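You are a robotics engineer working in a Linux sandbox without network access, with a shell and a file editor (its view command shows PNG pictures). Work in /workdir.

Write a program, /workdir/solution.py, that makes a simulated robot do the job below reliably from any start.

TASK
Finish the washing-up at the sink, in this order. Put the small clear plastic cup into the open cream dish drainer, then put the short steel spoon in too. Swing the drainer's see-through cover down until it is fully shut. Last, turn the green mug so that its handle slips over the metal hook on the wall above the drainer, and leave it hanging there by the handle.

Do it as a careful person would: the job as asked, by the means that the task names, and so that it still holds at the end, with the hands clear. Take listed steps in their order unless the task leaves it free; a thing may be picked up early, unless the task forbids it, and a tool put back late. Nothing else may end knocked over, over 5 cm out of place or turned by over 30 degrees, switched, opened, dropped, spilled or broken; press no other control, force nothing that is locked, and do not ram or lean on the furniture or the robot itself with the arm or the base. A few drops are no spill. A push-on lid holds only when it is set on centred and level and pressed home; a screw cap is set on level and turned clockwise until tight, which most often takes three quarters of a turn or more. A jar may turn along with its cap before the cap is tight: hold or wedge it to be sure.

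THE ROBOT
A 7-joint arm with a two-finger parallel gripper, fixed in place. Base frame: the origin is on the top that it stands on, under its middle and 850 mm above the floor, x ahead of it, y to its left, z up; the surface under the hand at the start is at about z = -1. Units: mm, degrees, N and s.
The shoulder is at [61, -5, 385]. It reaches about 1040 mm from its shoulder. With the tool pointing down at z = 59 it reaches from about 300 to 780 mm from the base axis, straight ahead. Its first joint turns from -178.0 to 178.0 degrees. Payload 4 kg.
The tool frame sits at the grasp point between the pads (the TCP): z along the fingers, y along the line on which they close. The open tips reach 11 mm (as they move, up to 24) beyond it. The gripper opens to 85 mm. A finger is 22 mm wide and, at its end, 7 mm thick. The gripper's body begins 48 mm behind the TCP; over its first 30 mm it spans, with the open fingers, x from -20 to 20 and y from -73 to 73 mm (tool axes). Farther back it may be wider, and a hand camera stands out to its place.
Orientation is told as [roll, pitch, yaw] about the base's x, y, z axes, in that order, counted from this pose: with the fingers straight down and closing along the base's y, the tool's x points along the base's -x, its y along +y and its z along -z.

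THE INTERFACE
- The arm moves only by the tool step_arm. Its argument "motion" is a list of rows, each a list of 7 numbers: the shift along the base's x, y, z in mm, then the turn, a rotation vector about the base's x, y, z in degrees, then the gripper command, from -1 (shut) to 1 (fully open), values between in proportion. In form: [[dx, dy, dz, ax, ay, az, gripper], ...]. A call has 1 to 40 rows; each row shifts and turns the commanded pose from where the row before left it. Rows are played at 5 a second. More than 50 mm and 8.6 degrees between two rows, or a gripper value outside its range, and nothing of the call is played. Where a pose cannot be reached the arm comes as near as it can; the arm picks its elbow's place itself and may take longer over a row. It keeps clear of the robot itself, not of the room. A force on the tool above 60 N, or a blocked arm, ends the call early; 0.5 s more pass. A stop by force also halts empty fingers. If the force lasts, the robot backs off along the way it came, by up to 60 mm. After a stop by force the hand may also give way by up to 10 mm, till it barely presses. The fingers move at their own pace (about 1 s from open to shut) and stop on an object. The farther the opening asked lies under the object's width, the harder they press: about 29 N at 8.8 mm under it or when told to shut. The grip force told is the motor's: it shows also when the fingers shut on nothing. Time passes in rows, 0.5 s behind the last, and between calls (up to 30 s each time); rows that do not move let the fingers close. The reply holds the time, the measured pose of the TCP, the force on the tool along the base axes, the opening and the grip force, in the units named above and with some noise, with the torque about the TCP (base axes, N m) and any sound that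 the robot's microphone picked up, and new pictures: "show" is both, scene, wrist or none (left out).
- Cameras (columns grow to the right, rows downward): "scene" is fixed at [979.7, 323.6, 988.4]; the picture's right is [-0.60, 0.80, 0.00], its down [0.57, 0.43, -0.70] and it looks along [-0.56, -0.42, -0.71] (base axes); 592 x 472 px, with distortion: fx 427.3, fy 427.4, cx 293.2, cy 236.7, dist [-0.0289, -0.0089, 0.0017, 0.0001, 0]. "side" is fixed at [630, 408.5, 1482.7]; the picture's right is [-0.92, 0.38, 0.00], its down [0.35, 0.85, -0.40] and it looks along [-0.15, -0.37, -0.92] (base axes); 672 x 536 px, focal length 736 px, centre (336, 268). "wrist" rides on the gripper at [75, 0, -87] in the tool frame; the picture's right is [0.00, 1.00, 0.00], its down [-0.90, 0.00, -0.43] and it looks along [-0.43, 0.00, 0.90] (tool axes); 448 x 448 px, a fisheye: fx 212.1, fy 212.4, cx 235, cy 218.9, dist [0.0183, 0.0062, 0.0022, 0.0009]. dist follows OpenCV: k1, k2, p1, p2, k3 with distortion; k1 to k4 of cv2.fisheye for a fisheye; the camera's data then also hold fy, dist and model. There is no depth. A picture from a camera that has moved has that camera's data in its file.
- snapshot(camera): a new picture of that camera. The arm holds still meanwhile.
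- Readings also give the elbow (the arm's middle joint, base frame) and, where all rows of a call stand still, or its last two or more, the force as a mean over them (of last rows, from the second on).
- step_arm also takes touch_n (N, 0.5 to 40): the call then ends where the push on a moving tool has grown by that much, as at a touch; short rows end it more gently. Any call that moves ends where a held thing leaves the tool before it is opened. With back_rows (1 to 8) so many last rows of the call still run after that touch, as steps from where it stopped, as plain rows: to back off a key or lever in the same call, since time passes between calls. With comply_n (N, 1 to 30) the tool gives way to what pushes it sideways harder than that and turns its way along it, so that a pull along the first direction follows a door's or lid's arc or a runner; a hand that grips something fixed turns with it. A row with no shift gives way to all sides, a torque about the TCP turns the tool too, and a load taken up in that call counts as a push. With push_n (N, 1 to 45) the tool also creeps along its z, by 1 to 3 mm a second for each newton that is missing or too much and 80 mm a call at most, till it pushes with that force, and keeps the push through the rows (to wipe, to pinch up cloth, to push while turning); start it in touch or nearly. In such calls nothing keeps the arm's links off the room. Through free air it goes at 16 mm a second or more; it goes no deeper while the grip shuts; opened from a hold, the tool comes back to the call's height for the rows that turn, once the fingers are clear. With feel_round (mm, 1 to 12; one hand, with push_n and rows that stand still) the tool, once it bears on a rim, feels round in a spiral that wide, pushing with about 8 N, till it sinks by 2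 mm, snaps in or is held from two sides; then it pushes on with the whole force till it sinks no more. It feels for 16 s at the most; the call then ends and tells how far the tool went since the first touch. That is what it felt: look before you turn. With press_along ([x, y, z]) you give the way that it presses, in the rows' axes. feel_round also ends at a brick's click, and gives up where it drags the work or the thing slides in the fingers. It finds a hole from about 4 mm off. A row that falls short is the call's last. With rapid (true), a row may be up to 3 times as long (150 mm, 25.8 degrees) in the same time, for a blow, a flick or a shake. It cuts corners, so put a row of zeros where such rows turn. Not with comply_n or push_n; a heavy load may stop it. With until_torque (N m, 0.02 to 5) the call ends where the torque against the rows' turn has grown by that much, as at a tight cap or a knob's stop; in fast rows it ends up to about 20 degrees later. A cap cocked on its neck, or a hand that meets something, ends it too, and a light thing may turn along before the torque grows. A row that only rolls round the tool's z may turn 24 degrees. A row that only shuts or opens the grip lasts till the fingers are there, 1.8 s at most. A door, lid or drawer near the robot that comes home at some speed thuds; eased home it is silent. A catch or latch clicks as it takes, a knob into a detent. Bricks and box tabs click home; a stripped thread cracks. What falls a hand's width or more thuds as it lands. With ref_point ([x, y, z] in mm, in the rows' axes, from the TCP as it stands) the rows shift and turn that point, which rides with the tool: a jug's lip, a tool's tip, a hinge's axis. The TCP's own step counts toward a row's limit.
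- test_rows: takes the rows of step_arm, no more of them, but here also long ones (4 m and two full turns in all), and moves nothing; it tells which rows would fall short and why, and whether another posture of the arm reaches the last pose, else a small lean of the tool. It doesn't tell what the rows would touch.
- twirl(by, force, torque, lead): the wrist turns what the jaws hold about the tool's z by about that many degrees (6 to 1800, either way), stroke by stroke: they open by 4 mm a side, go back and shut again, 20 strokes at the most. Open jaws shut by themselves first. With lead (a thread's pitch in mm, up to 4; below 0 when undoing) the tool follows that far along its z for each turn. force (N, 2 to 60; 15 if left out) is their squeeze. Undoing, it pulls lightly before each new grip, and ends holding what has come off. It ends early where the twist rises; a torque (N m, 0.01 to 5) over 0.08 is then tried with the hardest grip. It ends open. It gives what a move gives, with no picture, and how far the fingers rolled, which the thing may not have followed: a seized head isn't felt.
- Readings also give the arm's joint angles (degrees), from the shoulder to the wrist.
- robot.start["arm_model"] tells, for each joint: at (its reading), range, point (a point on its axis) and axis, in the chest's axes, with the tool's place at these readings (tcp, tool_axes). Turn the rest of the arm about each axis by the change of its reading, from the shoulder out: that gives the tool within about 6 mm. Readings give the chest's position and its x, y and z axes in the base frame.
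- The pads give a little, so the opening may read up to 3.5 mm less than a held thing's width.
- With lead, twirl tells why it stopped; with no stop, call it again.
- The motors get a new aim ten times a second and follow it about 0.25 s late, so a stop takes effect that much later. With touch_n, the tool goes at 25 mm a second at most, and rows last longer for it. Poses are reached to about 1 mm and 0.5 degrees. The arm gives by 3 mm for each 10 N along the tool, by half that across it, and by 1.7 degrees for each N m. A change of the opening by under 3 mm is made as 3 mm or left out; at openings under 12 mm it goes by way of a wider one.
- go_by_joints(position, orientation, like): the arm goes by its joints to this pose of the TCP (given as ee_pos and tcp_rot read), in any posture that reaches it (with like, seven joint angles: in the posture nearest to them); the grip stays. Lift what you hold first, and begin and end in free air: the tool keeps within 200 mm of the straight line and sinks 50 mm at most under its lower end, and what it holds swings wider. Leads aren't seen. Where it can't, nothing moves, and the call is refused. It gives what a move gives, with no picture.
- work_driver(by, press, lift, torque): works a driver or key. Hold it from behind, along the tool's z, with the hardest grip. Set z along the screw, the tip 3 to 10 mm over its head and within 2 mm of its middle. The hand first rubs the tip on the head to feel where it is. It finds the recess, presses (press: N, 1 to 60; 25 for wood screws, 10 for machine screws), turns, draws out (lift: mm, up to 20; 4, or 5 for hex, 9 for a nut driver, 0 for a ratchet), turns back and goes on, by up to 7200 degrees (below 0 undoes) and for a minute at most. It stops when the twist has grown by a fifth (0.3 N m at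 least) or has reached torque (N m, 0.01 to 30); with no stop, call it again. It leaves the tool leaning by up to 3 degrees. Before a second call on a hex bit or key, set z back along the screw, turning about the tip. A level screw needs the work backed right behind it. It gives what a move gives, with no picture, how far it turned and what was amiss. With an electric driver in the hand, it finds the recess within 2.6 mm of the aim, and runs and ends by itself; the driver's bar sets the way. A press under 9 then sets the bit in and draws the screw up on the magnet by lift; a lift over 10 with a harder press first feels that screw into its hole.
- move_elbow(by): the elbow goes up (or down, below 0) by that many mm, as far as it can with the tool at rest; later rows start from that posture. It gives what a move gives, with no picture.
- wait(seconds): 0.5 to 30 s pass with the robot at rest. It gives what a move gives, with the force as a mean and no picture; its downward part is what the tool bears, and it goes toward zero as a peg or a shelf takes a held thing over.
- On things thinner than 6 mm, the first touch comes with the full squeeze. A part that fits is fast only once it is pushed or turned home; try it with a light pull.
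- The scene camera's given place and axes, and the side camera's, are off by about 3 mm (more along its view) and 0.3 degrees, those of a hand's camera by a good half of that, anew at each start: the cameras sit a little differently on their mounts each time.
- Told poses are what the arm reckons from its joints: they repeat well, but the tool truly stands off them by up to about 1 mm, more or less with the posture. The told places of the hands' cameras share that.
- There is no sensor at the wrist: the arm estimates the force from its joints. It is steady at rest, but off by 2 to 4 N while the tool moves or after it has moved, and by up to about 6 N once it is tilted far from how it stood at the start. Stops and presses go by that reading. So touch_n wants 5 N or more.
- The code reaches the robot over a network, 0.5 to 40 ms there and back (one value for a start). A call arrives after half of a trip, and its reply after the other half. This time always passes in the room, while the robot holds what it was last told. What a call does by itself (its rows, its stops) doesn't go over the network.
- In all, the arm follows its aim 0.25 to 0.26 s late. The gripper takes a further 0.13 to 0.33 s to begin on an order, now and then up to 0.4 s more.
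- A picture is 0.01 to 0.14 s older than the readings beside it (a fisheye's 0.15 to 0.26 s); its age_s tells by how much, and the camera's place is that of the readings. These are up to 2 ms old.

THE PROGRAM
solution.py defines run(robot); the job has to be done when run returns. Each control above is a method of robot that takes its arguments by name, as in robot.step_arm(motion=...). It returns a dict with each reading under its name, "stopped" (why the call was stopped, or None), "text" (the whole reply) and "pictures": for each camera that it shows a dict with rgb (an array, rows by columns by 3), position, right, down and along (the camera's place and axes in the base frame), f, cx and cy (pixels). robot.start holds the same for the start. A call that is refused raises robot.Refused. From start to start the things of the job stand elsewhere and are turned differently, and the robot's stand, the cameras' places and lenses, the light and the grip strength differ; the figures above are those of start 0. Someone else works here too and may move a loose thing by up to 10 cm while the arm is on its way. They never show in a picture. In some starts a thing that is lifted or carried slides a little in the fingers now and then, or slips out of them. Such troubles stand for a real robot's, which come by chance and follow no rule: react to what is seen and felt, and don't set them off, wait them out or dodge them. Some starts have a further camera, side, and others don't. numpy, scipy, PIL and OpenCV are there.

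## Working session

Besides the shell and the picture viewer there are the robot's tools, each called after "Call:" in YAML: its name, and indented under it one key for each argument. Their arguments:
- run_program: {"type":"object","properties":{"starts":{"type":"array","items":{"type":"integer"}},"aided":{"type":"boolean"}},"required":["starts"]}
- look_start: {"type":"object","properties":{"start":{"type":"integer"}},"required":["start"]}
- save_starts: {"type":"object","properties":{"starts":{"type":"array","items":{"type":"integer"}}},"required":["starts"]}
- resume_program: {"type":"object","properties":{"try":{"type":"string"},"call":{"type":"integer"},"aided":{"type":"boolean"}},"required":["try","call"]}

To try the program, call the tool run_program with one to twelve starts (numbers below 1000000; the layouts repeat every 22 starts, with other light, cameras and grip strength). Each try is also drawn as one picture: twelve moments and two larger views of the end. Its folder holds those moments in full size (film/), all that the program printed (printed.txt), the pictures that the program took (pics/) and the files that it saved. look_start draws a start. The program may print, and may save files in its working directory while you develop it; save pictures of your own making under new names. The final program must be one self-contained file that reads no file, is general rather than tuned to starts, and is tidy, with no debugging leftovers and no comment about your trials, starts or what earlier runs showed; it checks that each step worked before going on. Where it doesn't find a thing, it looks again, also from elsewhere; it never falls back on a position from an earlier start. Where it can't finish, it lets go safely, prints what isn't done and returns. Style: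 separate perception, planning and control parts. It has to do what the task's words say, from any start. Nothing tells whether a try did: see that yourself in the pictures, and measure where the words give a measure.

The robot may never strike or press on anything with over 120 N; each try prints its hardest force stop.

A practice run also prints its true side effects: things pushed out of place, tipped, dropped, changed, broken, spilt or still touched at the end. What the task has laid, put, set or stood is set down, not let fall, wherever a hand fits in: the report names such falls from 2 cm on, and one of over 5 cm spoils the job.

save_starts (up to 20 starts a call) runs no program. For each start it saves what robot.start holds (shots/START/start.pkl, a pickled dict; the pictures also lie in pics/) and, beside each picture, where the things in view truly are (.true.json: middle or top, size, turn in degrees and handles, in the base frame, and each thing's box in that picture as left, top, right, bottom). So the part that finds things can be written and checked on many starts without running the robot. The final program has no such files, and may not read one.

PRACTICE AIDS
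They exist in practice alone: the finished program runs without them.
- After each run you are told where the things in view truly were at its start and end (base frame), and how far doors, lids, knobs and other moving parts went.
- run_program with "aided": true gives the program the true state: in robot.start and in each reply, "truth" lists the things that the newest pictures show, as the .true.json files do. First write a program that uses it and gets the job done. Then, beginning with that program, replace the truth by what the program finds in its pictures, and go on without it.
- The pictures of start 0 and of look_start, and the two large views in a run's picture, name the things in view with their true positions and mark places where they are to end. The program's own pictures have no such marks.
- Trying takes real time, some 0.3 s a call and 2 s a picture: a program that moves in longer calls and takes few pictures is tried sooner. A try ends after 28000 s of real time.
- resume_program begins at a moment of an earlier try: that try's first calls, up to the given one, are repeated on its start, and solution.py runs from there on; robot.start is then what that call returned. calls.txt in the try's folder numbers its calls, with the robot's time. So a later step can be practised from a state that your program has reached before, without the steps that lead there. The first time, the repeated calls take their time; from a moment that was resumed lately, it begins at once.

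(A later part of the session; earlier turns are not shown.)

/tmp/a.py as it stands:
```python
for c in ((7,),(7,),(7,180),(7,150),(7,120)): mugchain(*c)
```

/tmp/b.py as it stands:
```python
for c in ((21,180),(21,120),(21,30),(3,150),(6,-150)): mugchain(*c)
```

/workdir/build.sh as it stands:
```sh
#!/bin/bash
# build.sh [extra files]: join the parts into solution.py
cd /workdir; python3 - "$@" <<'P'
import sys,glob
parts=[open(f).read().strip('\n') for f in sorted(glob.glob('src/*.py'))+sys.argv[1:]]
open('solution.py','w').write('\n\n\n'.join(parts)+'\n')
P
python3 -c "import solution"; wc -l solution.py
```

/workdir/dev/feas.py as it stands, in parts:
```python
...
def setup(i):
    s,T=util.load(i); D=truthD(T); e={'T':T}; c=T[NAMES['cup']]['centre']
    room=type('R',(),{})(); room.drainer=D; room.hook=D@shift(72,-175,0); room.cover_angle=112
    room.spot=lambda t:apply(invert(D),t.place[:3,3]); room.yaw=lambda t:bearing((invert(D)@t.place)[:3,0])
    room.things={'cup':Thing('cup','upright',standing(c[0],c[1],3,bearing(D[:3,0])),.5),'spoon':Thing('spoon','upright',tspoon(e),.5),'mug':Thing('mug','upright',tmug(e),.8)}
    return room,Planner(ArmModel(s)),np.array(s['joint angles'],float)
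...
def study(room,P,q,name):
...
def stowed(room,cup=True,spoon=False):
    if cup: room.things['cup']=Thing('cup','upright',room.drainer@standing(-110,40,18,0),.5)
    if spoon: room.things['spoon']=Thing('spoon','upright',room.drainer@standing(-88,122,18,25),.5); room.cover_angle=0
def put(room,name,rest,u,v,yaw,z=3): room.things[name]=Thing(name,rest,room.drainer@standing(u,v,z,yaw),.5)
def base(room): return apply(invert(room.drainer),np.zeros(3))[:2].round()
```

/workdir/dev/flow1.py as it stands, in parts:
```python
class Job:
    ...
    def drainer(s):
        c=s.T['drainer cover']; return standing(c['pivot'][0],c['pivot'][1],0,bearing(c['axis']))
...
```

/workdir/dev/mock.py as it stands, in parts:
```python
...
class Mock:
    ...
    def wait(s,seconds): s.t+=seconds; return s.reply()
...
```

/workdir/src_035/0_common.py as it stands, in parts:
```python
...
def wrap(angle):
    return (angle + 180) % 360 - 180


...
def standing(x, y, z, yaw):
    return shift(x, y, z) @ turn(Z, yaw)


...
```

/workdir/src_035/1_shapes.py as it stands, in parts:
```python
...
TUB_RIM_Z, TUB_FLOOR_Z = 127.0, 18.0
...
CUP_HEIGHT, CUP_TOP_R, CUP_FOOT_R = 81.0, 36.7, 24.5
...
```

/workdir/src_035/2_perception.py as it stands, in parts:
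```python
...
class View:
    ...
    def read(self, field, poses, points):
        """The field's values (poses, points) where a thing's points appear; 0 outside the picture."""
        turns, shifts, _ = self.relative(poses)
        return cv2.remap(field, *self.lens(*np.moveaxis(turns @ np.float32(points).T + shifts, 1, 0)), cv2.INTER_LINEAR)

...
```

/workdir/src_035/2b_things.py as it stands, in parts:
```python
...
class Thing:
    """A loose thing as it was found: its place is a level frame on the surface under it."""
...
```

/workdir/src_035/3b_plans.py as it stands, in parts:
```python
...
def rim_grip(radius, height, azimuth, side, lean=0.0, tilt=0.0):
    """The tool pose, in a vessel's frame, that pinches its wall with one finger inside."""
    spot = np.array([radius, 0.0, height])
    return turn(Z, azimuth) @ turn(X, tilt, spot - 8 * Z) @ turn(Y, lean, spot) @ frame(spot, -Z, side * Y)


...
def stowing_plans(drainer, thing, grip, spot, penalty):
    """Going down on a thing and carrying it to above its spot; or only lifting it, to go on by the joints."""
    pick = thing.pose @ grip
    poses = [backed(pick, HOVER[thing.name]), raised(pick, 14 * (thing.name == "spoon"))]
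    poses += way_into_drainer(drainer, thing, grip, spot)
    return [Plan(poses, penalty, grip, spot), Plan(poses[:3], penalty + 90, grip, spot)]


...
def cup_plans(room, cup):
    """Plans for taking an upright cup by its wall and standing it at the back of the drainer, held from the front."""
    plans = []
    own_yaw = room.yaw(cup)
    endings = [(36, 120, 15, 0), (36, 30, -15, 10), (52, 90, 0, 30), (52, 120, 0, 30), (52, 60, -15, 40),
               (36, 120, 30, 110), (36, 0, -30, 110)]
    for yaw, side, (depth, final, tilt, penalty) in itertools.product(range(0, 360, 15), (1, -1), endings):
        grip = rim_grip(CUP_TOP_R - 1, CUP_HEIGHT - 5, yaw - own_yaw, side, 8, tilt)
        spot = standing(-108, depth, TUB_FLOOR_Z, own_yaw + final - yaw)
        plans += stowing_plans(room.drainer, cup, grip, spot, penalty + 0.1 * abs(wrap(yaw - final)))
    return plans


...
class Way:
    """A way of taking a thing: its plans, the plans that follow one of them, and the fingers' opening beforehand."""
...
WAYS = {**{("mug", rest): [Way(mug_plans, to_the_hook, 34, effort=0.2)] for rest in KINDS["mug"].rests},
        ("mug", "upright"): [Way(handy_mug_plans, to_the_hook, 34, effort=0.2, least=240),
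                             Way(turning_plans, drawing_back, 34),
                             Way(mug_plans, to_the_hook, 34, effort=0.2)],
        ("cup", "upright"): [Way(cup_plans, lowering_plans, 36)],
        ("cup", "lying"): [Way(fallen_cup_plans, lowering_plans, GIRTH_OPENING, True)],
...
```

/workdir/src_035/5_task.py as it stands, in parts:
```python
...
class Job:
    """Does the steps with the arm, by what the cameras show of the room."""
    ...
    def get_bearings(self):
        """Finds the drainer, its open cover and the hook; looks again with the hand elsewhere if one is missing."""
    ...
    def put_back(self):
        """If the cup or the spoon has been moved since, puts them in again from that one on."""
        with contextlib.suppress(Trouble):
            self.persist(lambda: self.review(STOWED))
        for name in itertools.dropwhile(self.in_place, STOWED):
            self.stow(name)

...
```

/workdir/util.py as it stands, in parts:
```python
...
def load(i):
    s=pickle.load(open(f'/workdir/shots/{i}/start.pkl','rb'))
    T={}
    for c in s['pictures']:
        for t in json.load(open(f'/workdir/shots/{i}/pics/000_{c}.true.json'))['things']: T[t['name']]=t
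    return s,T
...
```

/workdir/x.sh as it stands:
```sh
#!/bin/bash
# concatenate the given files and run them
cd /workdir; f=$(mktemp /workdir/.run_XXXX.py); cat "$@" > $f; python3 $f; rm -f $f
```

```bash
cd /workdir; python3 - <<'E'
import cv2,numpy as np
ims=[cv2.imread(f'runs/035_start79/pics/{n}_wrist.png') for n in ('029','058','063','067')]
for im,n in zip(ims,('029','058','063','067')): cv2.putText(im,n,(5,20),0,.7,(0,255,255),2)
cv2.imwrite('view/s79.png',np.vstack([np.hstack(ims[:2]),np.hstack(ims[2:])]))
E
cat P.sh two.sh; python3 - <<'E'
import json
t=json.load(open('/workdir/shots/75/pics/000_scene.true.json'))
for x in (t if isinstance(t,list) else t.get('things',t)): print(x)
E
```

```text
#!/bin/bash
cd /workdir; ./x.sh src/0_common.py src/1_shapes.py src/2*.py src/3_planning.py src/3b_plans.py dev/data.py "$@"
#!/bin/bash
# two.sh files... : runs /tmp/a.py and /tmp/b.py side by side after these files
cd /workdir; (OMP_NUM_THREADS=1 ./P.sh "$@" /tmp/a.py > /tmp/a.txt 2>&1 & OMP_NUM_THREADS=1 ./P.sh "$@" /tmp/b.py > /tmp/b.txt 2>&1; wait); cat /tmp/a.txt /tmp/b.txt | sed 's/  */ /g'
{'name': 'clear plastic cup', 'centre': [373.0, 516.0, 44.0], 'size': [76.0, 74.0, 81.0], 'yaw': 123.0, 'tilt': 0, 'foot_top_z': [3.0, 84.0], 'box': [263, 398, 298, 441]}
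{'name': 'dish drainer', 'top': [337.0, 141.0, 18.0], 'size': [180.0, 130.0], 'yaw': -45.0}
{'name': 'short steel spoon', 'centre': [302.0, 434.0, 7.0], 'size': [40.0, 127.0, 11.0], 'yaw': 45.0, 'tilt': 4, 'foot_top_z': [-3.0, 17.0], 'box': [292, 376, 335, 414]}
{'name': 'drainer cover', 'centre': [453.0, 152.0, 421.0], 'handles': [[421.0, 184.0, 545.0]], 'moves': 'turns', 'axis': [0.71, 0.71, 0.0], 'pivot': [457.0, 148.0, 279.0], 'now': 112.0, 'shut_open': [0.0, 112.0], 'box': [163, 115, 343, 291]}
{'name': 'enamel mug', 'centre': [580.0, 397.0, 42.0], 'size': [111.0, 80.0, 78.0], 'yaw': -35.0, 'tilt': 0, 'foot_top_z': [3.0, 81.0], 'box': [176, 353, 216, 399]}
{'name': 'drainer wall hook', 'top': [614.0, 93.0, 486.0], 'size': [8.0, 28.0], 'yaw': -135.0}
{'name': 'covered dish drainer', 'centre': [436.0, 170.0, 140.0], 'size': [368.0, 378.0, 273.0], 'yaw': -45.0, 'tilt': 0, 'foot_top_z': [3.0, 276.0], 'box': [148, 173, 362, 376]}
```

View /workdir/view/s79.png

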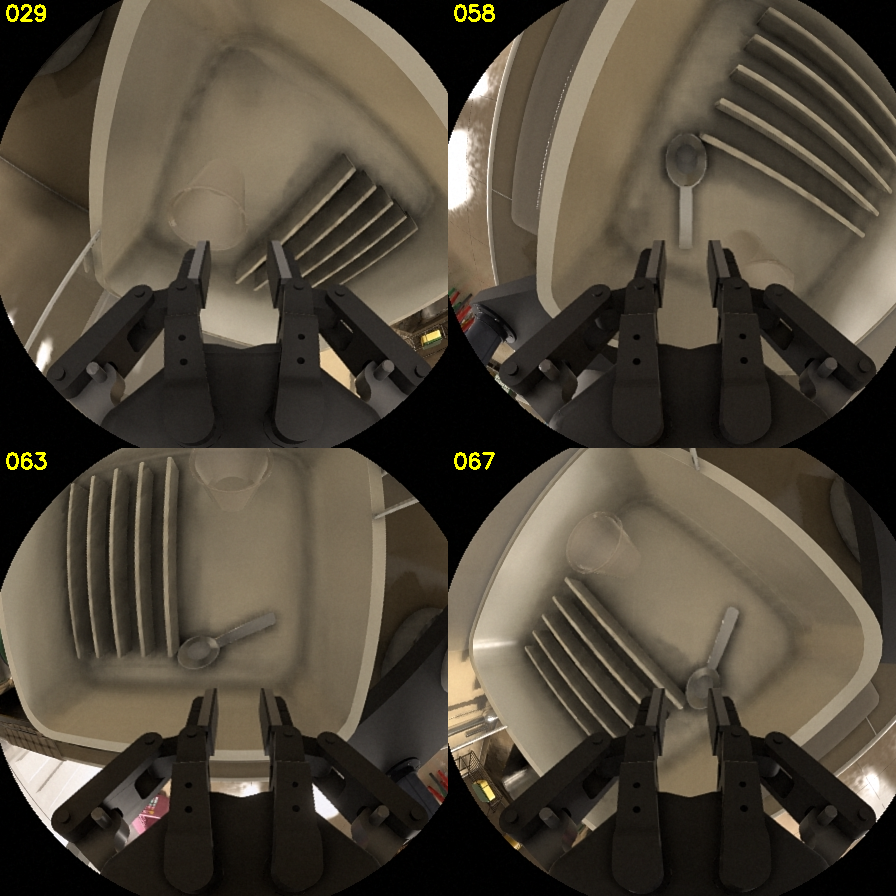

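```bash
cd /workdir; cat > /tmp/c.py <<'E'
def grid(layouts):
    for i in layouts:
        for u,v in ((-71,-59),(-108,-60),(-108,-35),(-60,-35),(-108,-12),(-60,-12),(-45,-5),(-125,-55)):
            room,P,q=setup(i); stowed(room,True,True); room.cover_angle=112; put(room,'cup','upright',u,v,0,18)
            print(i,base(room),(u,v),study(room,P,q,'cup')[1],flush=True)
E
(cat /tmp/c.py; echo "grid([13,0])") > /tmp/a.py; (cat /tmp/c.py; echo "grid([12,21])") > /tmp/b.py; time ./two.sh dev/feas.py
```

```text
13 [-428. 168.] (-71, -59) BAD pick 4 (1) all 4 0s
13 [-428. 168.] (-108, -60) BAD pick 2 (0) all 2 0s
13 [-428. 168.] (-108, -35) cup_ 426/291 p110 (-108,36,0) 1s
13 [-428. 168.] (-60, -35) cup_ 442/293 p112 (-108,36,-15) 1s
13 [-428. 168.] (-108, -12) cup_ 464/302 p110 (-108,36,-0) 1s
13 [-428. 168.] (-60, -12) cup_ 458/297 p110 (-108,36,0) 1s
13 [-428. 168.] (-45, -5) cup_ 465/231 p0 (-108,36,0) 2s
13 [-428. 168.] (-125, -55) BAD pick 2 (2) all 2 0s
0 [-478. 168.] (-71, -59) BAD pick 4 (1) all 4 1s
0 [-478. 168.] (-108, -60) BAD pick 2 (0) all 2 1s
0 [-478. 168.] (-108, -35) cup_ 432/297 p110 (-108,36,0) 1s
0 [-478. 168.] (-60, -35) cup_ 446/297 p112 (-108,36,-15) 1s
0 [-478. 168.] (-108, -12) cup_ 503/277 p0 (-108,36,0) 1s
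0 [-478. 168.] (-60, -12) cup_ 509/276 p0 (-108,36,0) 1s
0 [-478. 168.] (-45, -5) cup_ 525/278 p0 (-108,36,0) 2s
0 [-478. 168.] (-125, -55) BAD pick 2 (2) all 2 0s
12 [-428. 268.] (-71, -59) BAD pick 4 (1) all 4 1s
12 [-428. 268.] (-108, -60) BAD pick 2 (0) all 2 0s
12 [-428. 268.] (-108, -35) cup_ 431/305 p112 (-108,36,-15) 1s
12 [-428. 268.] (-60, -35) cup_ 440/297 p112 (-108,36,-15) 1s
12 [-428. 268.] (-108, -12) cup_ 480/271 p0 (-108,36,0) 1s
12 [-428. 268.] (-60, -12) cup_ 487/271 p0 (-108,36,0) 1s
12 [-428. 268.] (-45, -5) cup_ 498/271 p0 (-108,36,0) 2s
12 [-428. 268.] (-125, -55) BAD pick 2 (2) all 2 0s
21 [-478. 218.] (-71, -59) BAD pick 4 (1) all 4 1s
21 [-478. 218.] (-108, -60) BAD pick 2 (0) all 2 0s
21 [-478. 218.] (-108, -35) cup_ 434/305 p112 (-108,36,-15) 1s
21 [-478. 218.] (-60, -35) cup_ 440/297 p112 (-108,36,-15) 1s
21 [-478. 218.] (-108, -12) cup_ 493/277 p0 (-108,36,0) 1s
21 [-478. 218.] (-60, -12) cup_ 500/277 p0 (-108,36,0) 1s
21 [-478. 218.] (-45, -5) cup_ 514/277 p0 (-108,36,0) 2s
21 [-478. 218.] (-125, -55) BAD pick 2 (2) all 2 0s
real	0m19.532s
user	0m38.117s
sys	0m0.312s
```

```bash
cd /workdir; cat > /tmp/c.py <<'E'
EXTRA=[]
def cup_plans2(room, cup):
    plans = []
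    own_yaw = room.yaw(cup)
    for yaw, side, (depth, final, tilt, penalty) in itertools.product(range(0, 360, 15), (1, -1), EXTRA):
        grip = rim_grip(CUP_TOP_R - 1, CUP_HEIGHT - 5, yaw - own_yaw, side, 8, tilt)
        spot = standing(-108, depth, TUB_FLOOR_Z, own_yaw + final - yaw)
        plans += stowing_plans(room.drainer, cup, grip, spot, penalty + 0.1 * abs(wrap(yaw - final)))
    return plans
WAYS['cup','upright']=[Way(cup_plans2,lowering_plans,36)]
def grid(layouts,extras):
    global EXTRA
    for EXTRA in extras:
      for i in layouts:
        out=[]
        for u,v in ((-71,-59),(-108,-64),(-50,-45),(-125,-55),(-45,-65),(-90,-80)):
            room,P,q=setup(i); stowed(room,True,True); room.cover_angle=112; put(room,'cup','upright',u,v,0,18)
            out.append(study(room,P,q,'cup')[1].replace('cup_ ','').replace('(-108,36,','('))
        print(EXTRA[0][2:3],i,' | '.join(out),flush=True)
E
(cat /tmp/c.py; echo "grid([13,0,12,21],[[(36,0,-t,110),(36,150,t,110)] for t in (36,45)])") > /tmp/a.py; (cat /tmp/c.py; echo "grid([13,0,12,21],[[(36,0,-t,110),(36,150,t,110)] for t in (40,)]+[[(36,0,-40,110)]])") > /tmp/b.py; time ./two.sh dev/feas.py
```

```text
(-36,) 13 409/286 p112 (-15) 0s | 384/284 p112 (-15) 0s | 437/289 p112 (-15) 1s | 390/285 p112 (-15) 0s | 397/287 p113 (-30) 0s | BAD pick 0 (-0) all 0 0s
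(-36,) 0 415/293 p112 (-15) 0s | 398/293 p112 (-15) 0s | 441/293 p113 (-30) 1s | 407/291 p112 (-15) 0s | 411/293 p113 (-30) 1s | BAD pick 0 (-0) all 0 0s
(-36,) 12 410/293 p112 (-15) 0s | 385/293 p112 (-15) 0s | 435/293 p112 (-15) 1s | 390/293 p112 (-15) 0s | 394/293 p113 (-30) 0s | BAD pick 0 (-0) all 0 0s
(-36,) 21 409/293 p113 (-30) 1s | 393/293 p112 (-15) 0s | 435/293 p113 (-30) 1s | 405/293 p112 (-15) 0s | 391/293 p112 (-15) 1s | BAD pick 0 (-0) all 0 0s
(-45,) 13 416/300 p112 (-15) 0s | BAD pick 20 (24) all 15 0s | 460/305 p112 (-15) 1s | cup_J 284/290 p202 (-15) 0s | 401/305 p113 (-30) 0s | BAD pick 18 (22) all 14 0s
(-45,) 0 433/305 p112 (-15) 0s | BAD pick 20 (24) all 15 0s | 461/305 p112 (-15) 1s | 400/304 p112 (-15) 0s | 410/305 p113 (-30) 0s | BAD pick 18 (22) all 14 0s
(-45,) 12 433/305 p112 (-15) 0s | BAD pick 20 (24) all 15 0s | 455/305 p112 (-15) 1s | 380/305 p112 (-15) 0s | 393/305 p113 (-30) 0s | BAD pick 18 (22) all 14 0s
(-45,) 21 433/305 p112 (-15) 0s | BAD pick 20 (24) all 15 0s | 456/305 p112 (-15) 1s | 388/301 p112 (-15) 0s | 387/303 p113 (-30) 0s | BAD pick 18 (22) all 14 0s
(-40,) 13 412/269 p112 (-15) 1s | 402/271 p112 (-15) 1s | 424/273 p112 (-15) 1s | 412/271 p110 (-0) 1s | 411/270 p112 (-15) 1s | 371/268 p112 (-15) 0s
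(-40,) 0 418/273 p112 (-15) 1s | 413/273 p112 (-15) 1s | 431/273 p112 (-15) 1s | 414/273 p110 (0) 1s | 414/273 p112 (-15) 1s | 378/273 p112 (-15) 0s
(-40,) 12 413/273 p112 (-15) 1s | 398/273 p112 (-15) 1s | 425/273 p112 (-15) 1s | 409/273 p110 (-0) 0s | 408/273 p112 (-15) 1s | 370/273 p112 (-15) 0s
(-40,) 21 413/273 p112 (-15) 1s | 405/273 p112 (-15) 0s | 426/273 p112 (-15) 1s | 409/273 p110 (-0) 0s | 408/273 p113 (-30) 1s | 372/273 p112 (-15) 0s
(-40,) 13 416/271 p112 (-15) 1s | 399/268 p112 (-15) 0s | 430/273 p112 (-15) 1s | 411/270 p110 (-0) 0s | 411/270 p112 (-15) 1s | 369/265 p112 (-15) 0s
(-40,) 0 418/273 p112 (-15) 0s | 413/273 p112 (-15) 0s | 431/273 p112 (-15) 1s | 414/273 p110 (0) 0s | 414/273 p112 (-15) 1s | 378/273 p112 (-15) 0s
(-40,) 12 413/273 p112 (-15) 0s | 399/273 p112 (-15) 0s | 425/273 p112 (-15) 1s | 407/273 p110 (-0) 0s | 407/273 p112 (-15) 0s | 370/273 p112 (-15) 0s
(-40,) 21 413/273 p112 (-15) 0s | 408/273 p112 (-15) 0s | 426/273 p112 (-15) 1s | 408/273 p110 (-0) 0s | 409/273 p112 (-15) 1s | 373/273 p112 (-15) 0s
real	0m26.609s
user	0m44.486s
sys	0m0.371s
```

```bash
cd /workdir; python3 - <<'E'
p='src/3b_plans.py'; s=open(p).read()
old="(36, 120, 30, 110), (36, 0, -30, 110)]"
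assert s.count(old)==1; open(p,'w').write(s.replace(old,"(36, 120, 30, 110), (36, 0, -30, 110), (36, 0, -40, 135)]"))
E
cat > /tmp/resume2.py <<'E'
START=79
class Resume:
    """goes on after the spoon was laid in; only the review of cup and spoon is done"""
    def __init__(s,robot):
        s._r=robot; s.Refused=robot.Refused
        s.start=pickle.load(open(f'/workdir/shots/{START}/start.pkl','rb'))
    def __getattr__(s,n): return getattr(s._r,n)
WRAP=Resume
def _run(robot):
    job=Job(robot); job.get_bearings(); arm,room=job.arm,job.room
    arm.reply=arm.robot.wait(seconds=0.5); arm.aim=arm.pose; arm.asked_opening=27
    room.things['cup']=Thing('cup','upright',room.drainer@standing(-108,36,18,0),.5)
    room.things['spoon']=Thing('spoon','upright',room.drainer@standing(-72,122,18,25),.5)
    job.put_back()
E
./build.sh dev/debug.py /tmp/resume2.py
```

```text
1949 solution.py
```

Call:
save_starts:
  starts: [79]

```text
shots/79: start.pkl, pics/000_scene.true.json, pics/000_wrist.true.json, pics/000_side.true.json
```

Call:
resume_program:
  try: "035_start79"
  call: 43

```text
start 79: the program ran to its end; ended at 199 s after 50 calls; force stops 0; side effects: none; picture: runs/037_start79/film.png
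truly, at the start (base frame, mm): clear plastic cup middle [354.0, 534.0, 44.0], turned -54.0 degrees; dish drainer top [301.0, 177.0, 18.0], turned -45.0 degrees; short steel spoon middle [266.0, 469.0, 7.0], turned 45.0 degrees; drainer cover middle [418.0, 188.0, 421.0], turned to 112.0 degrees (shut 0.0, open 112.0); enamel mug middle [543.0, 431.0, 42.0], turned -56.0 degrees; drainer wall hook top [578.0, 129.0, 486.0], turned -135.0 degrees; covered dish drainer middle [400.0, 205.0, 140.0], turned -45.0 degrees
truly, at the end (base frame, mm): clear plastic cup middle [326.0, 140.0, 58.0], turned -76.0 degrees; dish drainer top [301.0, 177.0, 18.0], turned -45.0 degrees; short steel spoon middle [285.0, 225.0, 21.0], turned -20.0 degrees; drainer cover middle [418.0, 188.0, 421.0], turned to 112.0 degrees (shut 0.0, open 112.0); enamel mug middle [543.0, 431.0, 42.0], turned -56.0 degrees; drainer wall hook top [578.0, 129.0, 486.0], turned -135.0 degrees; covered dish drainer middle [400.0, 205.0, 140.0], turned -45.0 degrees
truly, parts that move: drainer cover turns from 0 (shut) to 112 (open) degrees: 112 at the start, 112 to 112 on the way, 112 at the end; kitchen tap lever turns from 0 (shut) to 80 (open) degrees: 0 at the start, 0 to 0 on the way, 0 at the end
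end t 198.6 drainer [420.2 184.1   0. ] 45.0
```

```bash
cd /workdir; sed -n 9,60p runs/037_start79/debug.txt | cut -c1-190; ./build.sh; md5sum solution.py
```

```text
# 5 t118 pic 0 put_back.review.look_from w26.8
     drainer [422.8 185.    0. ] 45.3 moved [-2.  -0.1  0. ] 0.2
     track_thing None (0.0s)
# 9 t125 pic 1 put_back.review.locate.look_round.look_from w26.8
     drainer [422.4 184.7   0. ] 45.3 moved [-0.5  0.1  0. ] 0.0
     find_thing mug None (0.0s)
     find_thing cup upright 0.60 [-73.6 -55.1  18. ] yaw 0 (1.8s)
     track_thing upright 0.47 [-68.8 124.7  18. ] yaw 25 (0.0s)
# 12 t130 pic 2 put_back.put_in:cup.take.locate.look_round.look_from w26.8
     drainer [421.4 184.9   0. ] 45.0 moved [-0.6  0.8  0. ] -0.3
     find_thing mug None (0.0s)
     find_thing cup upright 0.61 [-72.  -57.8  18. ] yaw 0 (1.8s)
     choose_with_sequel n4 score 396 pen 136 q [ 63  43   6 126  65  40  27] grip [33.2 14.2 74.1] [ 0.  -0.7 -0.8] goal [-108.   36.] -15 seq 271 (1.1s)
# 17 t145 pic 3 put_back.put_in:cup.take w35.6
     track_thing upright 0.77 [-67.6 -59.8  18. ] yaw -0 (0.0s)
# 19 t149 step put_back.put_in:cup.take D [-35.  -45.3  92. ] F [1.2, -0.7, -0.6] w 35.6 0.0 free
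     choose n3 score 269 pen 0 q [ 65  50   4 120  49  43  23] (0.0s)
# 24 t154 step put_back.put_in:cup D [-72.8  41.2 103.9] F [2.1, -1.5, 0.4] w 9.2 26.2 free
# 25 t156 step put_back.put_in:cup.set_down D [-72.8  41.4  97.2] F [1.1, -0.4, 1.2] w 9.2 25.9 touched
# 29 t160 pic 4 put_back.put_in:cup w36.4
     track_thing upright 0.71 [-95.8  36.1  18. ] yaw -15 (0.0s)
# 33 t170 pic 5 put_back.put_in:spoon.take.locate.look_round.look_from w36.4
     drainer [420.2 184.1   0. ] 45.0 moved [-1.3  0.2  0. ] -0.0
     find_thing mug None (0.0s)
     find_thing spoon upright 0.54 [-67.3 124.3  18. ] yaw 25 (0.8s)
     choose_with_sequel n4 score 549 pen -30 q [ 88  46  64 131 116 -46 -89] grip [ 2.  0. 24.] [ 0.  0. -1.] goal [-67.3 124.3] 25 seq 259 (1.0s)
# 38 t181 pic 6 put_back.put_in:spoon.take w27.2
     track_thing upright 0.57 [-66.4 120.9  18. ] yaw 25 (0.0s)
# 40 t185 step put_back.put_in:spoon.take D [-64.5 121.7  51.4] F [-0.1, -1.1, 1.0] w 27.2 0.1 free
# 41 t187 step put_back.put_in:spoon.take D [-64.2 122.3  41.2] F [-0.5, -1.5, 1.1] w 27.2 0.1 touched
     choose n3 score 257 pen 0 q [ 82  50  53 132 106 -39 -81] (0.0s)
# 45 t193 step put_back.put_in:spoon D [-65.8 124.5  53.2] F [0.6, -1.2, -0.3] w 14.8 25.8 free
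# 46 t194 step put_back.put_in:spoon.set_down D [-65.5 124.5  41.7] F [0.8, -1.7, 0.9] w 14.8 25.9 touched
# 50 t199 pic 7 put_back.put_in:spoon w26.8
     track_thing upright 0.57 [-67.9 121.8  18. ] yaw 26 (0.0s)
end t 198.6 drainer [420.2 184.1   0. ] 45.0
1861 solution.py
0979de8e3e5c8a41390aeb5679bfdd5c  solution.py
```

```bash
cd /workdir; python3 - <<'E'
import cv2,numpy as np
tiles=[]
for s in (76,77,78,80,81,82,83,84,85,86,87):
    im=cv2.imread(f'runs/035_start{s}/film.png'); t=cv2.resize(im[600:1000,760:1160],(320,320),interpolation=cv2.INTER_AREA)
    cv2.putText(t,str(s),(4,22),0,.8,(0,255,255),2); tiles.append(t)
tiles.append(np.zeros_like(tiles[0]))
cv2.imwrite('view/ends035.png',np.vstack([np.hstack(tiles[i:i+4]) for i in (0,4,8)]))
E
cat runs/035_start81/printed.txt runs/035_start87/printed.txt
```

```text
Mishap: the fingers missed the mug
Done: cup and spoon are in the drainer, its cover is shut and the mug hangs on the hook.
Mishap: the arm took another posture
Done: cup and spoon are in the drainer, its cover is shut and the mug hangs on the hook.
```

View /workdir/view/ends035.png

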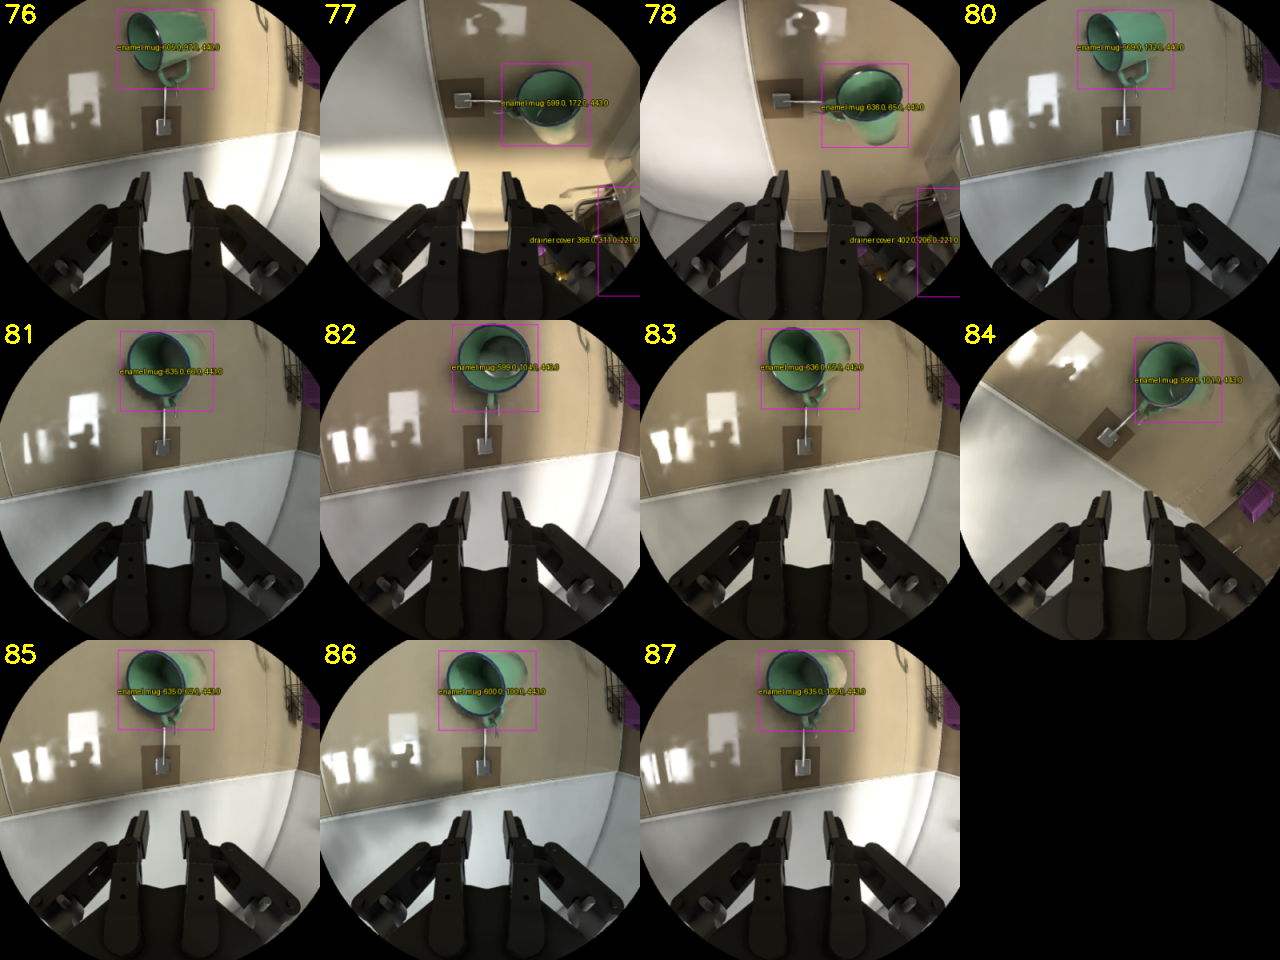

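```bash
cd /workdir; grep -c -E "pickle|Spy|debug" solution.py; md5sum solution.py; cp solution.py /tmp/solution_038.py; cp -r src src_038
```

```text
0
0979de8e3e5c8a41390aeb5679bfdd5c  solution.py
```

Call:
run_program:
  starts: [88,89,90,91,92,93,94,95,96,97,98,99]

```text
start 88: the program ran to its end; ended at 253 s after 111 calls; force stops 0; side effects: none; picture: runs/038_start88/film.png
truly, at the start (base frame, mm): clear plastic cup middle [729.0, 51.0, 44.0], turned -93.0 degrees; dish drainer top [388.0, -88.0, 18.0], turned -90.0 degrees; short steel spoon middle [570.0, 143.0, 7.0], turned 0.0 degrees; drainer cover middle [478.0, -163.0, 421.0], turned to 112.0 degrees (shut 0.0, open 112.0); enamel mug middle [743.0, -105.0, 42.0], turned 95.0 degrees; drainer wall hook top [550.0, -318.0, 486.0], turned -180.0 degrees
truly, at the end (base frame, mm): clear plastic cup middle [375.0, -129.0, 58.0], turned -108.0 degrees; dish drainer top [388.0, -88.0, 18.0], turned -90.0 degrees; short steel spoon middle [404.0, -31.0, 21.0], turned 130.0 degrees; drainer cover middle [478.0, -38.0, 221.0], turned to -0.0 degrees (shut 0.0, open 112.0); enamel mug middle [545.0, -303.0, 443.0], turned -48.0 degrees; drainer wall hook top [550.0, -318.0, 486.0], turned -180.0 degrees
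truly, parts that move: drainer cover turns from 0 (shut) to 112 (open) degrees: 112 at the start, -0 to 112 on the way, -0 at the end; kitchen tap lever turns from 0 (shut) to 80 (open) degrees: 0 at the start, 0 to 0 on the way, 0 at the end
Done: cup and spoon are in the drainer, its cover is shut and the mug hangs on the hook.

start 89: the program ran to its end; ended at 269 s after 117 calls; force stops 0; side effects: none; picture: runs/038_start89/film.png
truly, at the start (base frame, mm): clear plastic cup middle [524.0, 459.0, 44.0], turned 65.0 degrees; dish drainer top [337.0, 141.0, 18.0], turned -45.0 degrees; short steel spoon middle [302.0, 434.0, 7.0], turned 45.0 degrees; drainer cover middle [453.0, 152.0, 421.0], turned to 112.0 degrees (shut 0.0, open 112.0); enamel mug middle [598.0, 364.0, 42.0], turned -45.0 degrees; drainer wall hook top [614.0, 93.0, 486.0], turned -135.0 degrees
truly, at the end (base frame, mm): clear plastic cup middle [354.0, 103.0, 58.0], turned 60.0 degrees; dish drainer top [336.0, 142.0, 18.0], turned -45.0 degrees; short steel spoon middle [318.0, 182.0, 21.0], turned -6.0 degrees; drainer cover middle [365.0, 241.0, 221.0], turned to -0.0 degrees (shut 0.0, open 112.0); enamel mug middle [600.0, 100.0, 442.0], turned 1.0 degrees; drainer wall hook top [614.0, 93.0, 486.0], turned -135.0 degrees
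truly, parts that move: drainer cover turns from 0 (shut) to 112 (open) degrees: 112 at the start, -0 to 112 on the way, -0 at the end; kitchen tap lever turns from 0 (shut) to 80 (open) degrees: 0 at the start, 0 to 0 on the way, 0 at the end; torch gas knob turns from 0 (shut) to 90 (open) degrees: 0 at the start, 0 to 0 on the way, 0 at the end
Done: cup and spoon are in the drainer, its cover is shut and the mug hangs on the hook.

start 90: the program ran to its end; ended at 271 s after 121 calls; force stops 0; side effects: none; picture: runs/038_start90/film.png
truly, at the start (base frame, mm): clear plastic cup middle [409.0, 448.0, 44.0], turned 48.0 degrees; dish drainer top [372.0, 106.0, 18.0], turned -45.0 degrees; short steel spoon middle [337.0, 398.0, 7.0], turned 45.0 degrees; drainer cover middle [488.0, 117.0, 421.0], turned to 112.0 degrees (shut 0.0, open 112.0); enamel mug middle [633.0, 329.0, 42.0], turned -45.0 degrees; drainer wall hook top [649.0, 58.0, 486.0], turned -135.0 degrees; covered dish drainer middle [471.0, 134.0, 140.0], turned -45.0 degrees
truly, at the end (base frame, mm): clear plastic cup middle [389.0, 64.0, 58.0], turned 74.0 degrees; dish drainer top [372.0, 106.0, 18.0], turned -45.0 degrees; short steel spoon middle [351.0, 144.0, 21.0], turned -19.0 degrees; drainer cover middle [401.0, 204.0, 221.0], turned to -0.0 degrees (shut 0.0, open 112.0); enamel mug middle [640.0, 61.0, 440.0], turned 20.0 degrees; drainer wall hook top [649.0, 58.0, 486.0], turned -135.0 degrees
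truly, parts that move: drainer cover turns from 0 (shut) to 112 (open) degrees: 112 at the start, -0 to 112 on the way, -0 at the end; kitchen tap lever turns from 0 (shut) to 80 (open) degrees: 0 at the start, 0 to 0 on the way, 0 at the end
Done: cup and spoon are in the drainer, its cover is shut and the mug hangs on the hook.

start 91: the program ran to its end; ended at 245 s after 115 calls; force stops 0; side effects: none; picture: runs/038_start91/film.png
truly, at the start (base frame, mm): clear plastic cup middle [684.0, 61.0, 44.0], turned 20.0 degrees; dish drainer top [388.0, -138.0, 18.0], turned -90.0 degrees; short steel spoon middle [570.0, 93.0, 7.0], turned 0.0 degrees; drainer cover middle [478.0, -213.0, 421.0], turned to 112.0 degrees (shut 0.0, open 112.0); enamel mug middle [762.0, -197.0, 42.0], turned -87.0 degrees; drainer wall hook top [550.0, -368.0, 486.0], turned -180.0 degrees
truly, at the end (base frame, mm): clear plastic cup middle [374.0, -177.0, 58.0], turned 2.0 degrees; dish drainer top [388.0, -138.0, 18.0], turned -90.0 degrees; short steel spoon middle [404.0, -78.0, 21.0], turned 130.0 degrees; drainer cover middle [478.0, -89.0, 221.0], turned to -0.0 degrees (shut 0.0, open 112.0); enamel mug middle [545.0, -352.0, 443.0], turned -52.0 degrees; drainer wall hook top [550.0, -368.0, 486.0], turned -180.0 degrees
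truly, parts that move: drainer cover turns from 0 (shut) to 112 (open) degrees: 112 at the start, -0 to 112 on the way, -0 at the end; kitchen tap lever turns from 0 (shut) to 80 (open) degrees: 0 at the start, 0 to 0 on the way, 0 at the end
Done: cup and spoon are in the drainer, its cover is shut and the mug hangs on the hook.

start 92: the program ran to its end; ended at 248 s after 116 calls; force stops 0; side effects: none; picture: runs/038_start92/film.png
truly, at the start (base frame, mm): clear plastic cup middle [409.0, 534.0, 44.0], turned -162.0 degrees; dish drainer top [337.0, 141.0, 18.0], turned -45.0 degrees; short steel spoon middle [302.0, 434.0, 7.0], turned 45.0 degrees; drainer cover middle [453.0, 152.0, 421.0], turned to 112.0 degrees (shut 0.0, open 112.0); enamel mug middle [563.0, 411.0, 42.0], turned -58.0 degrees; drainer wall hook top [614.0, 93.0, 486.0], turned -135.0 degrees; covered dish drainer middle [436.0, 170.0, 140.0], turned -45.0 degrees
truly, at the end (base frame, mm): clear plastic cup middle [350.0, 107.0, 58.0], turned -178.0 degrees; dish drainer top [335.0, 145.0, 18.0], turned -45.0 degrees; short steel spoon middle [316.0, 188.0, 21.0], turned -21.0 degrees; drainer cover middle [365.0, 243.0, 221.0], turned to -0.0 degrees (shut 0.0, open 112.0); enamel mug middle [600.0, 100.0, 443.0], turned -1.0 degrees; drainer wall hook top [614.0, 93.0, 486.0], turned -135.0 degrees; covered dish drainer middle [434.0, 173.0, 140.0], turned -45.0 degrees
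truly, parts that move: drainer cover turns from 0 (shut) to 112 (open) degrees: 112 at the start, -0 to 112 on the way, -0 at the end; kitchen tap lever turns from 0 (shut) to 80 (open) degrees: 0 at the start, 0 to 0 on the way, 0 at the end
Done: cup and spoon are in the drainer, its cover is shut and the mug hangs on the hook.

start 93: the program ran to its end; ended at 308 s after 139 calls; force stops 0; side effects: none; picture: runs/038_start93/film.png
truly, at the start (base frame, mm): clear plastic cup middle [375.0, 559.0, 44.0], turned -81.0 degrees; dish drainer top [301.0, 177.0, 18.0], turned -45.0 degrees; short steel spoon middle [266.0, 469.0, 7.0], turned 45.0 degrees; drainer cover middle [418.0, 188.0, 421.0], turned to 112.0 degrees (shut 0.0, open 112.0); enamel mug middle [562.0, 399.0, 42.0], turned -45.0 degrees; drainer wall hook top [578.0, 129.0, 486.0], turned -135.0 degrees
truly, at the end (base frame, mm): clear plastic cup middle [320.0, 138.0, 58.0], turned -97.0 degrees; dish drainer top [301.0, 176.0, 18.0], turned -45.0 degrees; short steel spoon middle [282.0, 218.0, 21.0], turned -20.0 degrees; drainer cover middle [330.0, 275.0, 221.0], turned to -0.0 degrees (shut 0.0, open 112.0); enamel mug middle [565.0, 136.0, 443.0], turned -5.0 degrees; drainer wall hook top [578.0, 129.0, 486.0], turned -135.0 degrees
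truly, parts that move: drainer cover turns from 0 (shut) to 112 (open) degrees: 112 at the start, -0 to 112 on the way, -0 at the end; kitchen tap lever turns from 0 (shut) to 80 (open) degrees: 0 at the start, 0 to 0 on the way, 0 at the end
Mishap: the mug slipped out of the fingers
Done: cup and spoon are in the drainer, its cover is shut and the mug hangs on the hook.

start 94: the program ran to its end; ended at 279 s after 127 calls; force stops 0; side effects: none; picture: runs/038_start94/film.png
truly, at the start (base frame, mm): clear plastic cup middle [426.0, 592.0, 44.0], turned 87.0 degrees; dish drainer top [337.0, 212.0, 18.0], turned -45.0 degrees; short steel spoon middle [302.0, 504.0, 7.0], turned 45.0 degrees; drainer cover middle [453.0, 223.0, 421.0], turned to 112.0 degrees (shut 0.0, open 112.0); enamel mug middle [598.0, 435.0, 42.0], turned -45.0 degrees; drainer wall hook top [614.0, 164.0, 486.0], turned -135.0 degrees
truly, at the end (base frame, mm): clear plastic cup middle [355.0, 169.0, 58.0], turned 36.0 degrees; dish drainer top [337.0, 212.0, 18.0], turned -45.0 degrees; short steel spoon middle [306.0, 237.0, 21.0], turned -4.0 degrees; drainer cover middle [366.0, 310.0, 221.0], turned to -0.0 degrees (shut 0.0, open 112.0); enamel mug middle [609.0, 172.0, 440.0], turned 11.0 degrees; drainer wall hook top [614.0, 164.0, 486.0], turned -135.0 degrees
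truly, parts that move: drainer cover turns from 0 (shut) to 112 (open) degrees: 112 at the start, -0 to 112 on the way, -0 at the end; kitchen tap lever turns from 0 (shut) to 80 (open) degrees: 0 at the start, 0 to 0 on the way, 0 at the end
Mishap: the fingers missed the cup
Done: cup and spoon are in the drainer, its cover is shut and the mug hangs on the hook.

start 95: the program ran to its end; ended at 460 s after 228 calls; force stops 0; side effects: mug was dropped, not set down; picture: runs/038_start95/film.png
truly, at the start (base frame, mm): clear plastic cup middle [453.0, 490.0, 44.0], turned 60.0 degrees; dish drainer top [407.0, 141.0, 18.0], turned -45.0 degrees; short steel spoon middle [373.0, 434.0, 7.0], turned 45.0 degrees; drainer cover middle [524.0, 152.0, 421.0], turned to 112.0 degrees (shut 0.0, open 112.0); enamel mug middle [647.0, 406.0, 42.0], turned -119.0 degrees; drainer wall hook top [684.0, 93.0, 486.0], turned -135.0 degrees
truly, at the end (base frame, mm): clear plastic cup middle [434.0, 102.0, 58.0], turned 64.0 degrees; dish drainer top [407.0, 141.0, 18.0], turned -45.0 degrees; short steel spoon middle [380.0, 172.0, 21.0], turned -5.0 degrees; drainer cover middle [436.0, 240.0, 221.0], turned to -0.0 degrees (shut 0.0, open 112.0); enamel mug middle [-178.0, 1651.0, -820.0], turned 102.0 degrees; drainer wall hook top [684.0, 93.0, 486.0], turned -135.0 degrees; covered dish drainer middle [506.0, 169.0, 140.0], turned -45.0 degrees
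truly, parts that move: drainer cover turns from 0 (shut) to 112 (open) degrees: 112 at the start, -0 to 112 on the way, -0 at the end; kitchen tap lever turns from 0 (shut) to 80 (open) degrees: 0 at the start, 0 to 0 on the way, 0 at the end
Mishap: the cup is no longer where it was seen
Mishap: the mug slipped out of the fingers
Mishap: the mug was not found
Mishap: the mug was not found
Stopped, as the mug was not found. Not done: hanging up the mug.

start 96: the program ran to its end; ended at 256 s after 112 calls; force stops 0; side effects: none; picture: runs/038_start96/film.png
truly, at the start (base frame, mm): clear plastic cup middle [370.0, 489.0, 44.0], turned 99.0 degrees; dish drainer top [337.0, 141.0, 18.0], turned -45.0 degrees; short steel spoon middle [302.0, 434.0, 7.0], turned 45.0 degrees; drainer cover middle [453.0, 152.0, 421.0], turned to 112.0 degrees (shut 0.0, open 112.0); enamel mug middle [608.0, 378.0, 42.0], turned -21.0 degrees; drainer wall hook top [614.0, 93.0, 486.0], turned -135.0 degrees; covered dish drainer middle [436.0, 170.0, 140.0], turned -45.0 degrees
truly, at the end (base frame, mm): clear plastic cup middle [351.0, 105.0, 58.0], turned 95.0 degrees; dish drainer top [334.0, 144.0, 18.0], turned -45.0 degrees; short steel spoon middle [315.0, 184.0, 21.0], turned -5.0 degrees; drainer cover middle [363.0, 243.0, 221.0], turned to -0.0 degrees (shut 0.0, open 112.0); enamel mug middle [605.0, 97.0, 440.0], turned 20.0 degrees; drainer wall hook top [614.0, 93.0, 486.0], turned -135.0 degrees
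truly, parts that move: drainer cover turns from 0 (shut) to 112 (open) degrees: 112 at the start, -0 to 112 on the way, -0 at the end; kitchen tap lever turns from 0 (shut) to 80 (open) degrees: 0 at the start, 0 to 0 on the way, 0 at the end
Done: cup and spoon are in the drainer, its cover is shut and the mug hangs on the hook.

start 97: the program ran to its end; ended at 290 s after 136 calls; force stops 0; side effects: none; picture: runs/038_start97/film.png
truly, at the start (base frame, mm): clear plastic cup middle [373.0, 516.0, 44.0], turned 123.0 degrees; dish drainer top [337.0, 141.0, 18.0], turned -45.0 degrees; short steel spoon middle [302.0, 434.0, 7.0], turned 45.0 degrees; drainer cover middle [453.0, 152.0, 421.0], turned to 112.0 degrees (shut 0.0, open 112.0); enamel mug middle [580.0, 397.0, 42.0], turned -35.0 degrees; drainer wall hook top [614.0, 93.0, 486.0], turned -135.0 degrees; covered dish drainer middle [436.0, 170.0, 140.0], turned -45.0 degrees
truly, at the end (base frame, mm): clear plastic cup middle [351.0, 104.0, 58.0], turned 104.0 degrees; dish drainer top [335.0, 143.0, 18.0], turned -45.0 degrees; short steel spoon middle [315.0, 183.0, 21.0], turned -20.0 degrees; drainer cover middle [364.0, 242.0, 221.0], turned to -0.0 degrees (shut 0.0, open 112.0); enamel mug middle [601.0, 100.0, 443.0], turned -3.0 degrees; drainer wall hook top [614.0, 93.0, 486.0], turned -135.0 degrees
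truly, parts that move: drainer cover turns from 0 (shut) to 112 (open) degrees: 112 at the start, -0 to 112 on the way, -0 at the end; kitchen tap lever turns from 0 (shut) to 80 (open) degrees: 0 at the start, 0 to 0 on the way, 0 at the end
Mishap: the arm stopped in row 9: the force on the tool changed by as much as was asked
Done: cup and spoon are in the drainer, its cover is shut and the mug hangs on the hook.

start 98: the program ran to its end; ended at 316 s after 142 calls; force stops 0; side effects: none; picture: runs/038_start98/film.png
truly, at the start (base frame, mm): clear plastic cup middle [384.0, 490.0, 44.0], turned -133.0 degrees; dish drainer top [337.0, 141.0, 18.0], turned -45.0 degrees; short steel spoon middle [302.0, 434.0, 7.0], turned 45.0 degrees; drainer cover middle [453.0, 152.0, 421.0], turned to 112.0 degrees (shut 0.0, open 112.0); enamel mug middle [589.0, 380.0, 42.0], turned -56.0 degrees; drainer wall hook top [614.0, 93.0, 486.0], turned -135.0 degrees; covered dish drainer middle [436.0, 170.0, 140.0], turned -45.0 degrees
truly, at the end (base frame, mm): clear plastic cup middle [355.0, 104.0, 58.0], turned -133.0 degrees; dish drainer top [336.0, 142.0, 18.0], turned -45.0 degrees; short steel spoon middle [319.0, 185.0, 21.0], turned -20.0 degrees; drainer cover middle [365.0, 240.0, 221.0], turned to -0.0 degrees (shut 0.0, open 112.0); enamel mug middle [600.0, 100.0, 443.0], turned -2.0 degrees; drainer wall hook top [614.0, 93.0, 486.0], turned -135.0 degrees
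truly, parts that move: drainer cover turns from 0 (shut) to 112 (open) degrees: 112 at the start, -0 to 112 on the way, -0 at the end; kitchen tap lever turns from 0 (shut) to 80 (open) degrees: 0 at the start, 0 to 0 on the way, 0 at the end
Mishap: the fingers missed the mug
Done: cup and spoon are in the drainer, its cover is shut and the mug hangs on the hook.

start 99: the program ran to its end; ended at 259 s after 118 calls; force stops 0; side effects: none; picture: runs/038_start99/film.png
truly, at the start (base frame, mm): clear plastic cup middle [387.0, 609.0, 44.0], turned 46.0 degrees; dish drainer top [337.0, 212.0, 18.0], turned -45.0 degrees; short steel spoon middle [302.0, 504.0, 7.0], turned 45.0 degrees; drainer cover middle [453.0, 223.0, 421.0], turned to 112.0 degrees (shut 0.0, open 112.0); enamel mug middle [558.0, 499.0, 42.0], turned 126.0 degrees; drainer wall hook top [614.0, 164.0, 486.0], turned -135.0 degrees
truly, at the end (base frame, mm): clear plastic cup middle [357.0, 171.0, 58.0], turned 3.0 degrees; dish drainer top [337.0, 212.0, 18.0], turned -45.0 degrees; short steel spoon middle [310.0, 241.0, 21.0], turned -20.0 degrees; drainer cover middle [366.0, 310.0, 221.0], turned to -0.0 degrees (shut 0.0, open 112.0); enamel mug middle [599.0, 173.0, 444.0], turned -10.0 degrees; drainer wall hook top [614.0, 164.0, 486.0], turned -135.0 degrees
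truly, parts that move: drainer cover turns from 0 (shut) to 112 (open) degrees: 112 at the start, -0 to 112 on the way, -0 at the end; kitchen tap lever turns from 0 (shut) to 80 (open) degrees: 0 at the start, 0 to 0 on the way, 0 at the end
Done: cup and spoon are in the drainer, its cover is shut and the mug hangs on the hook.
```

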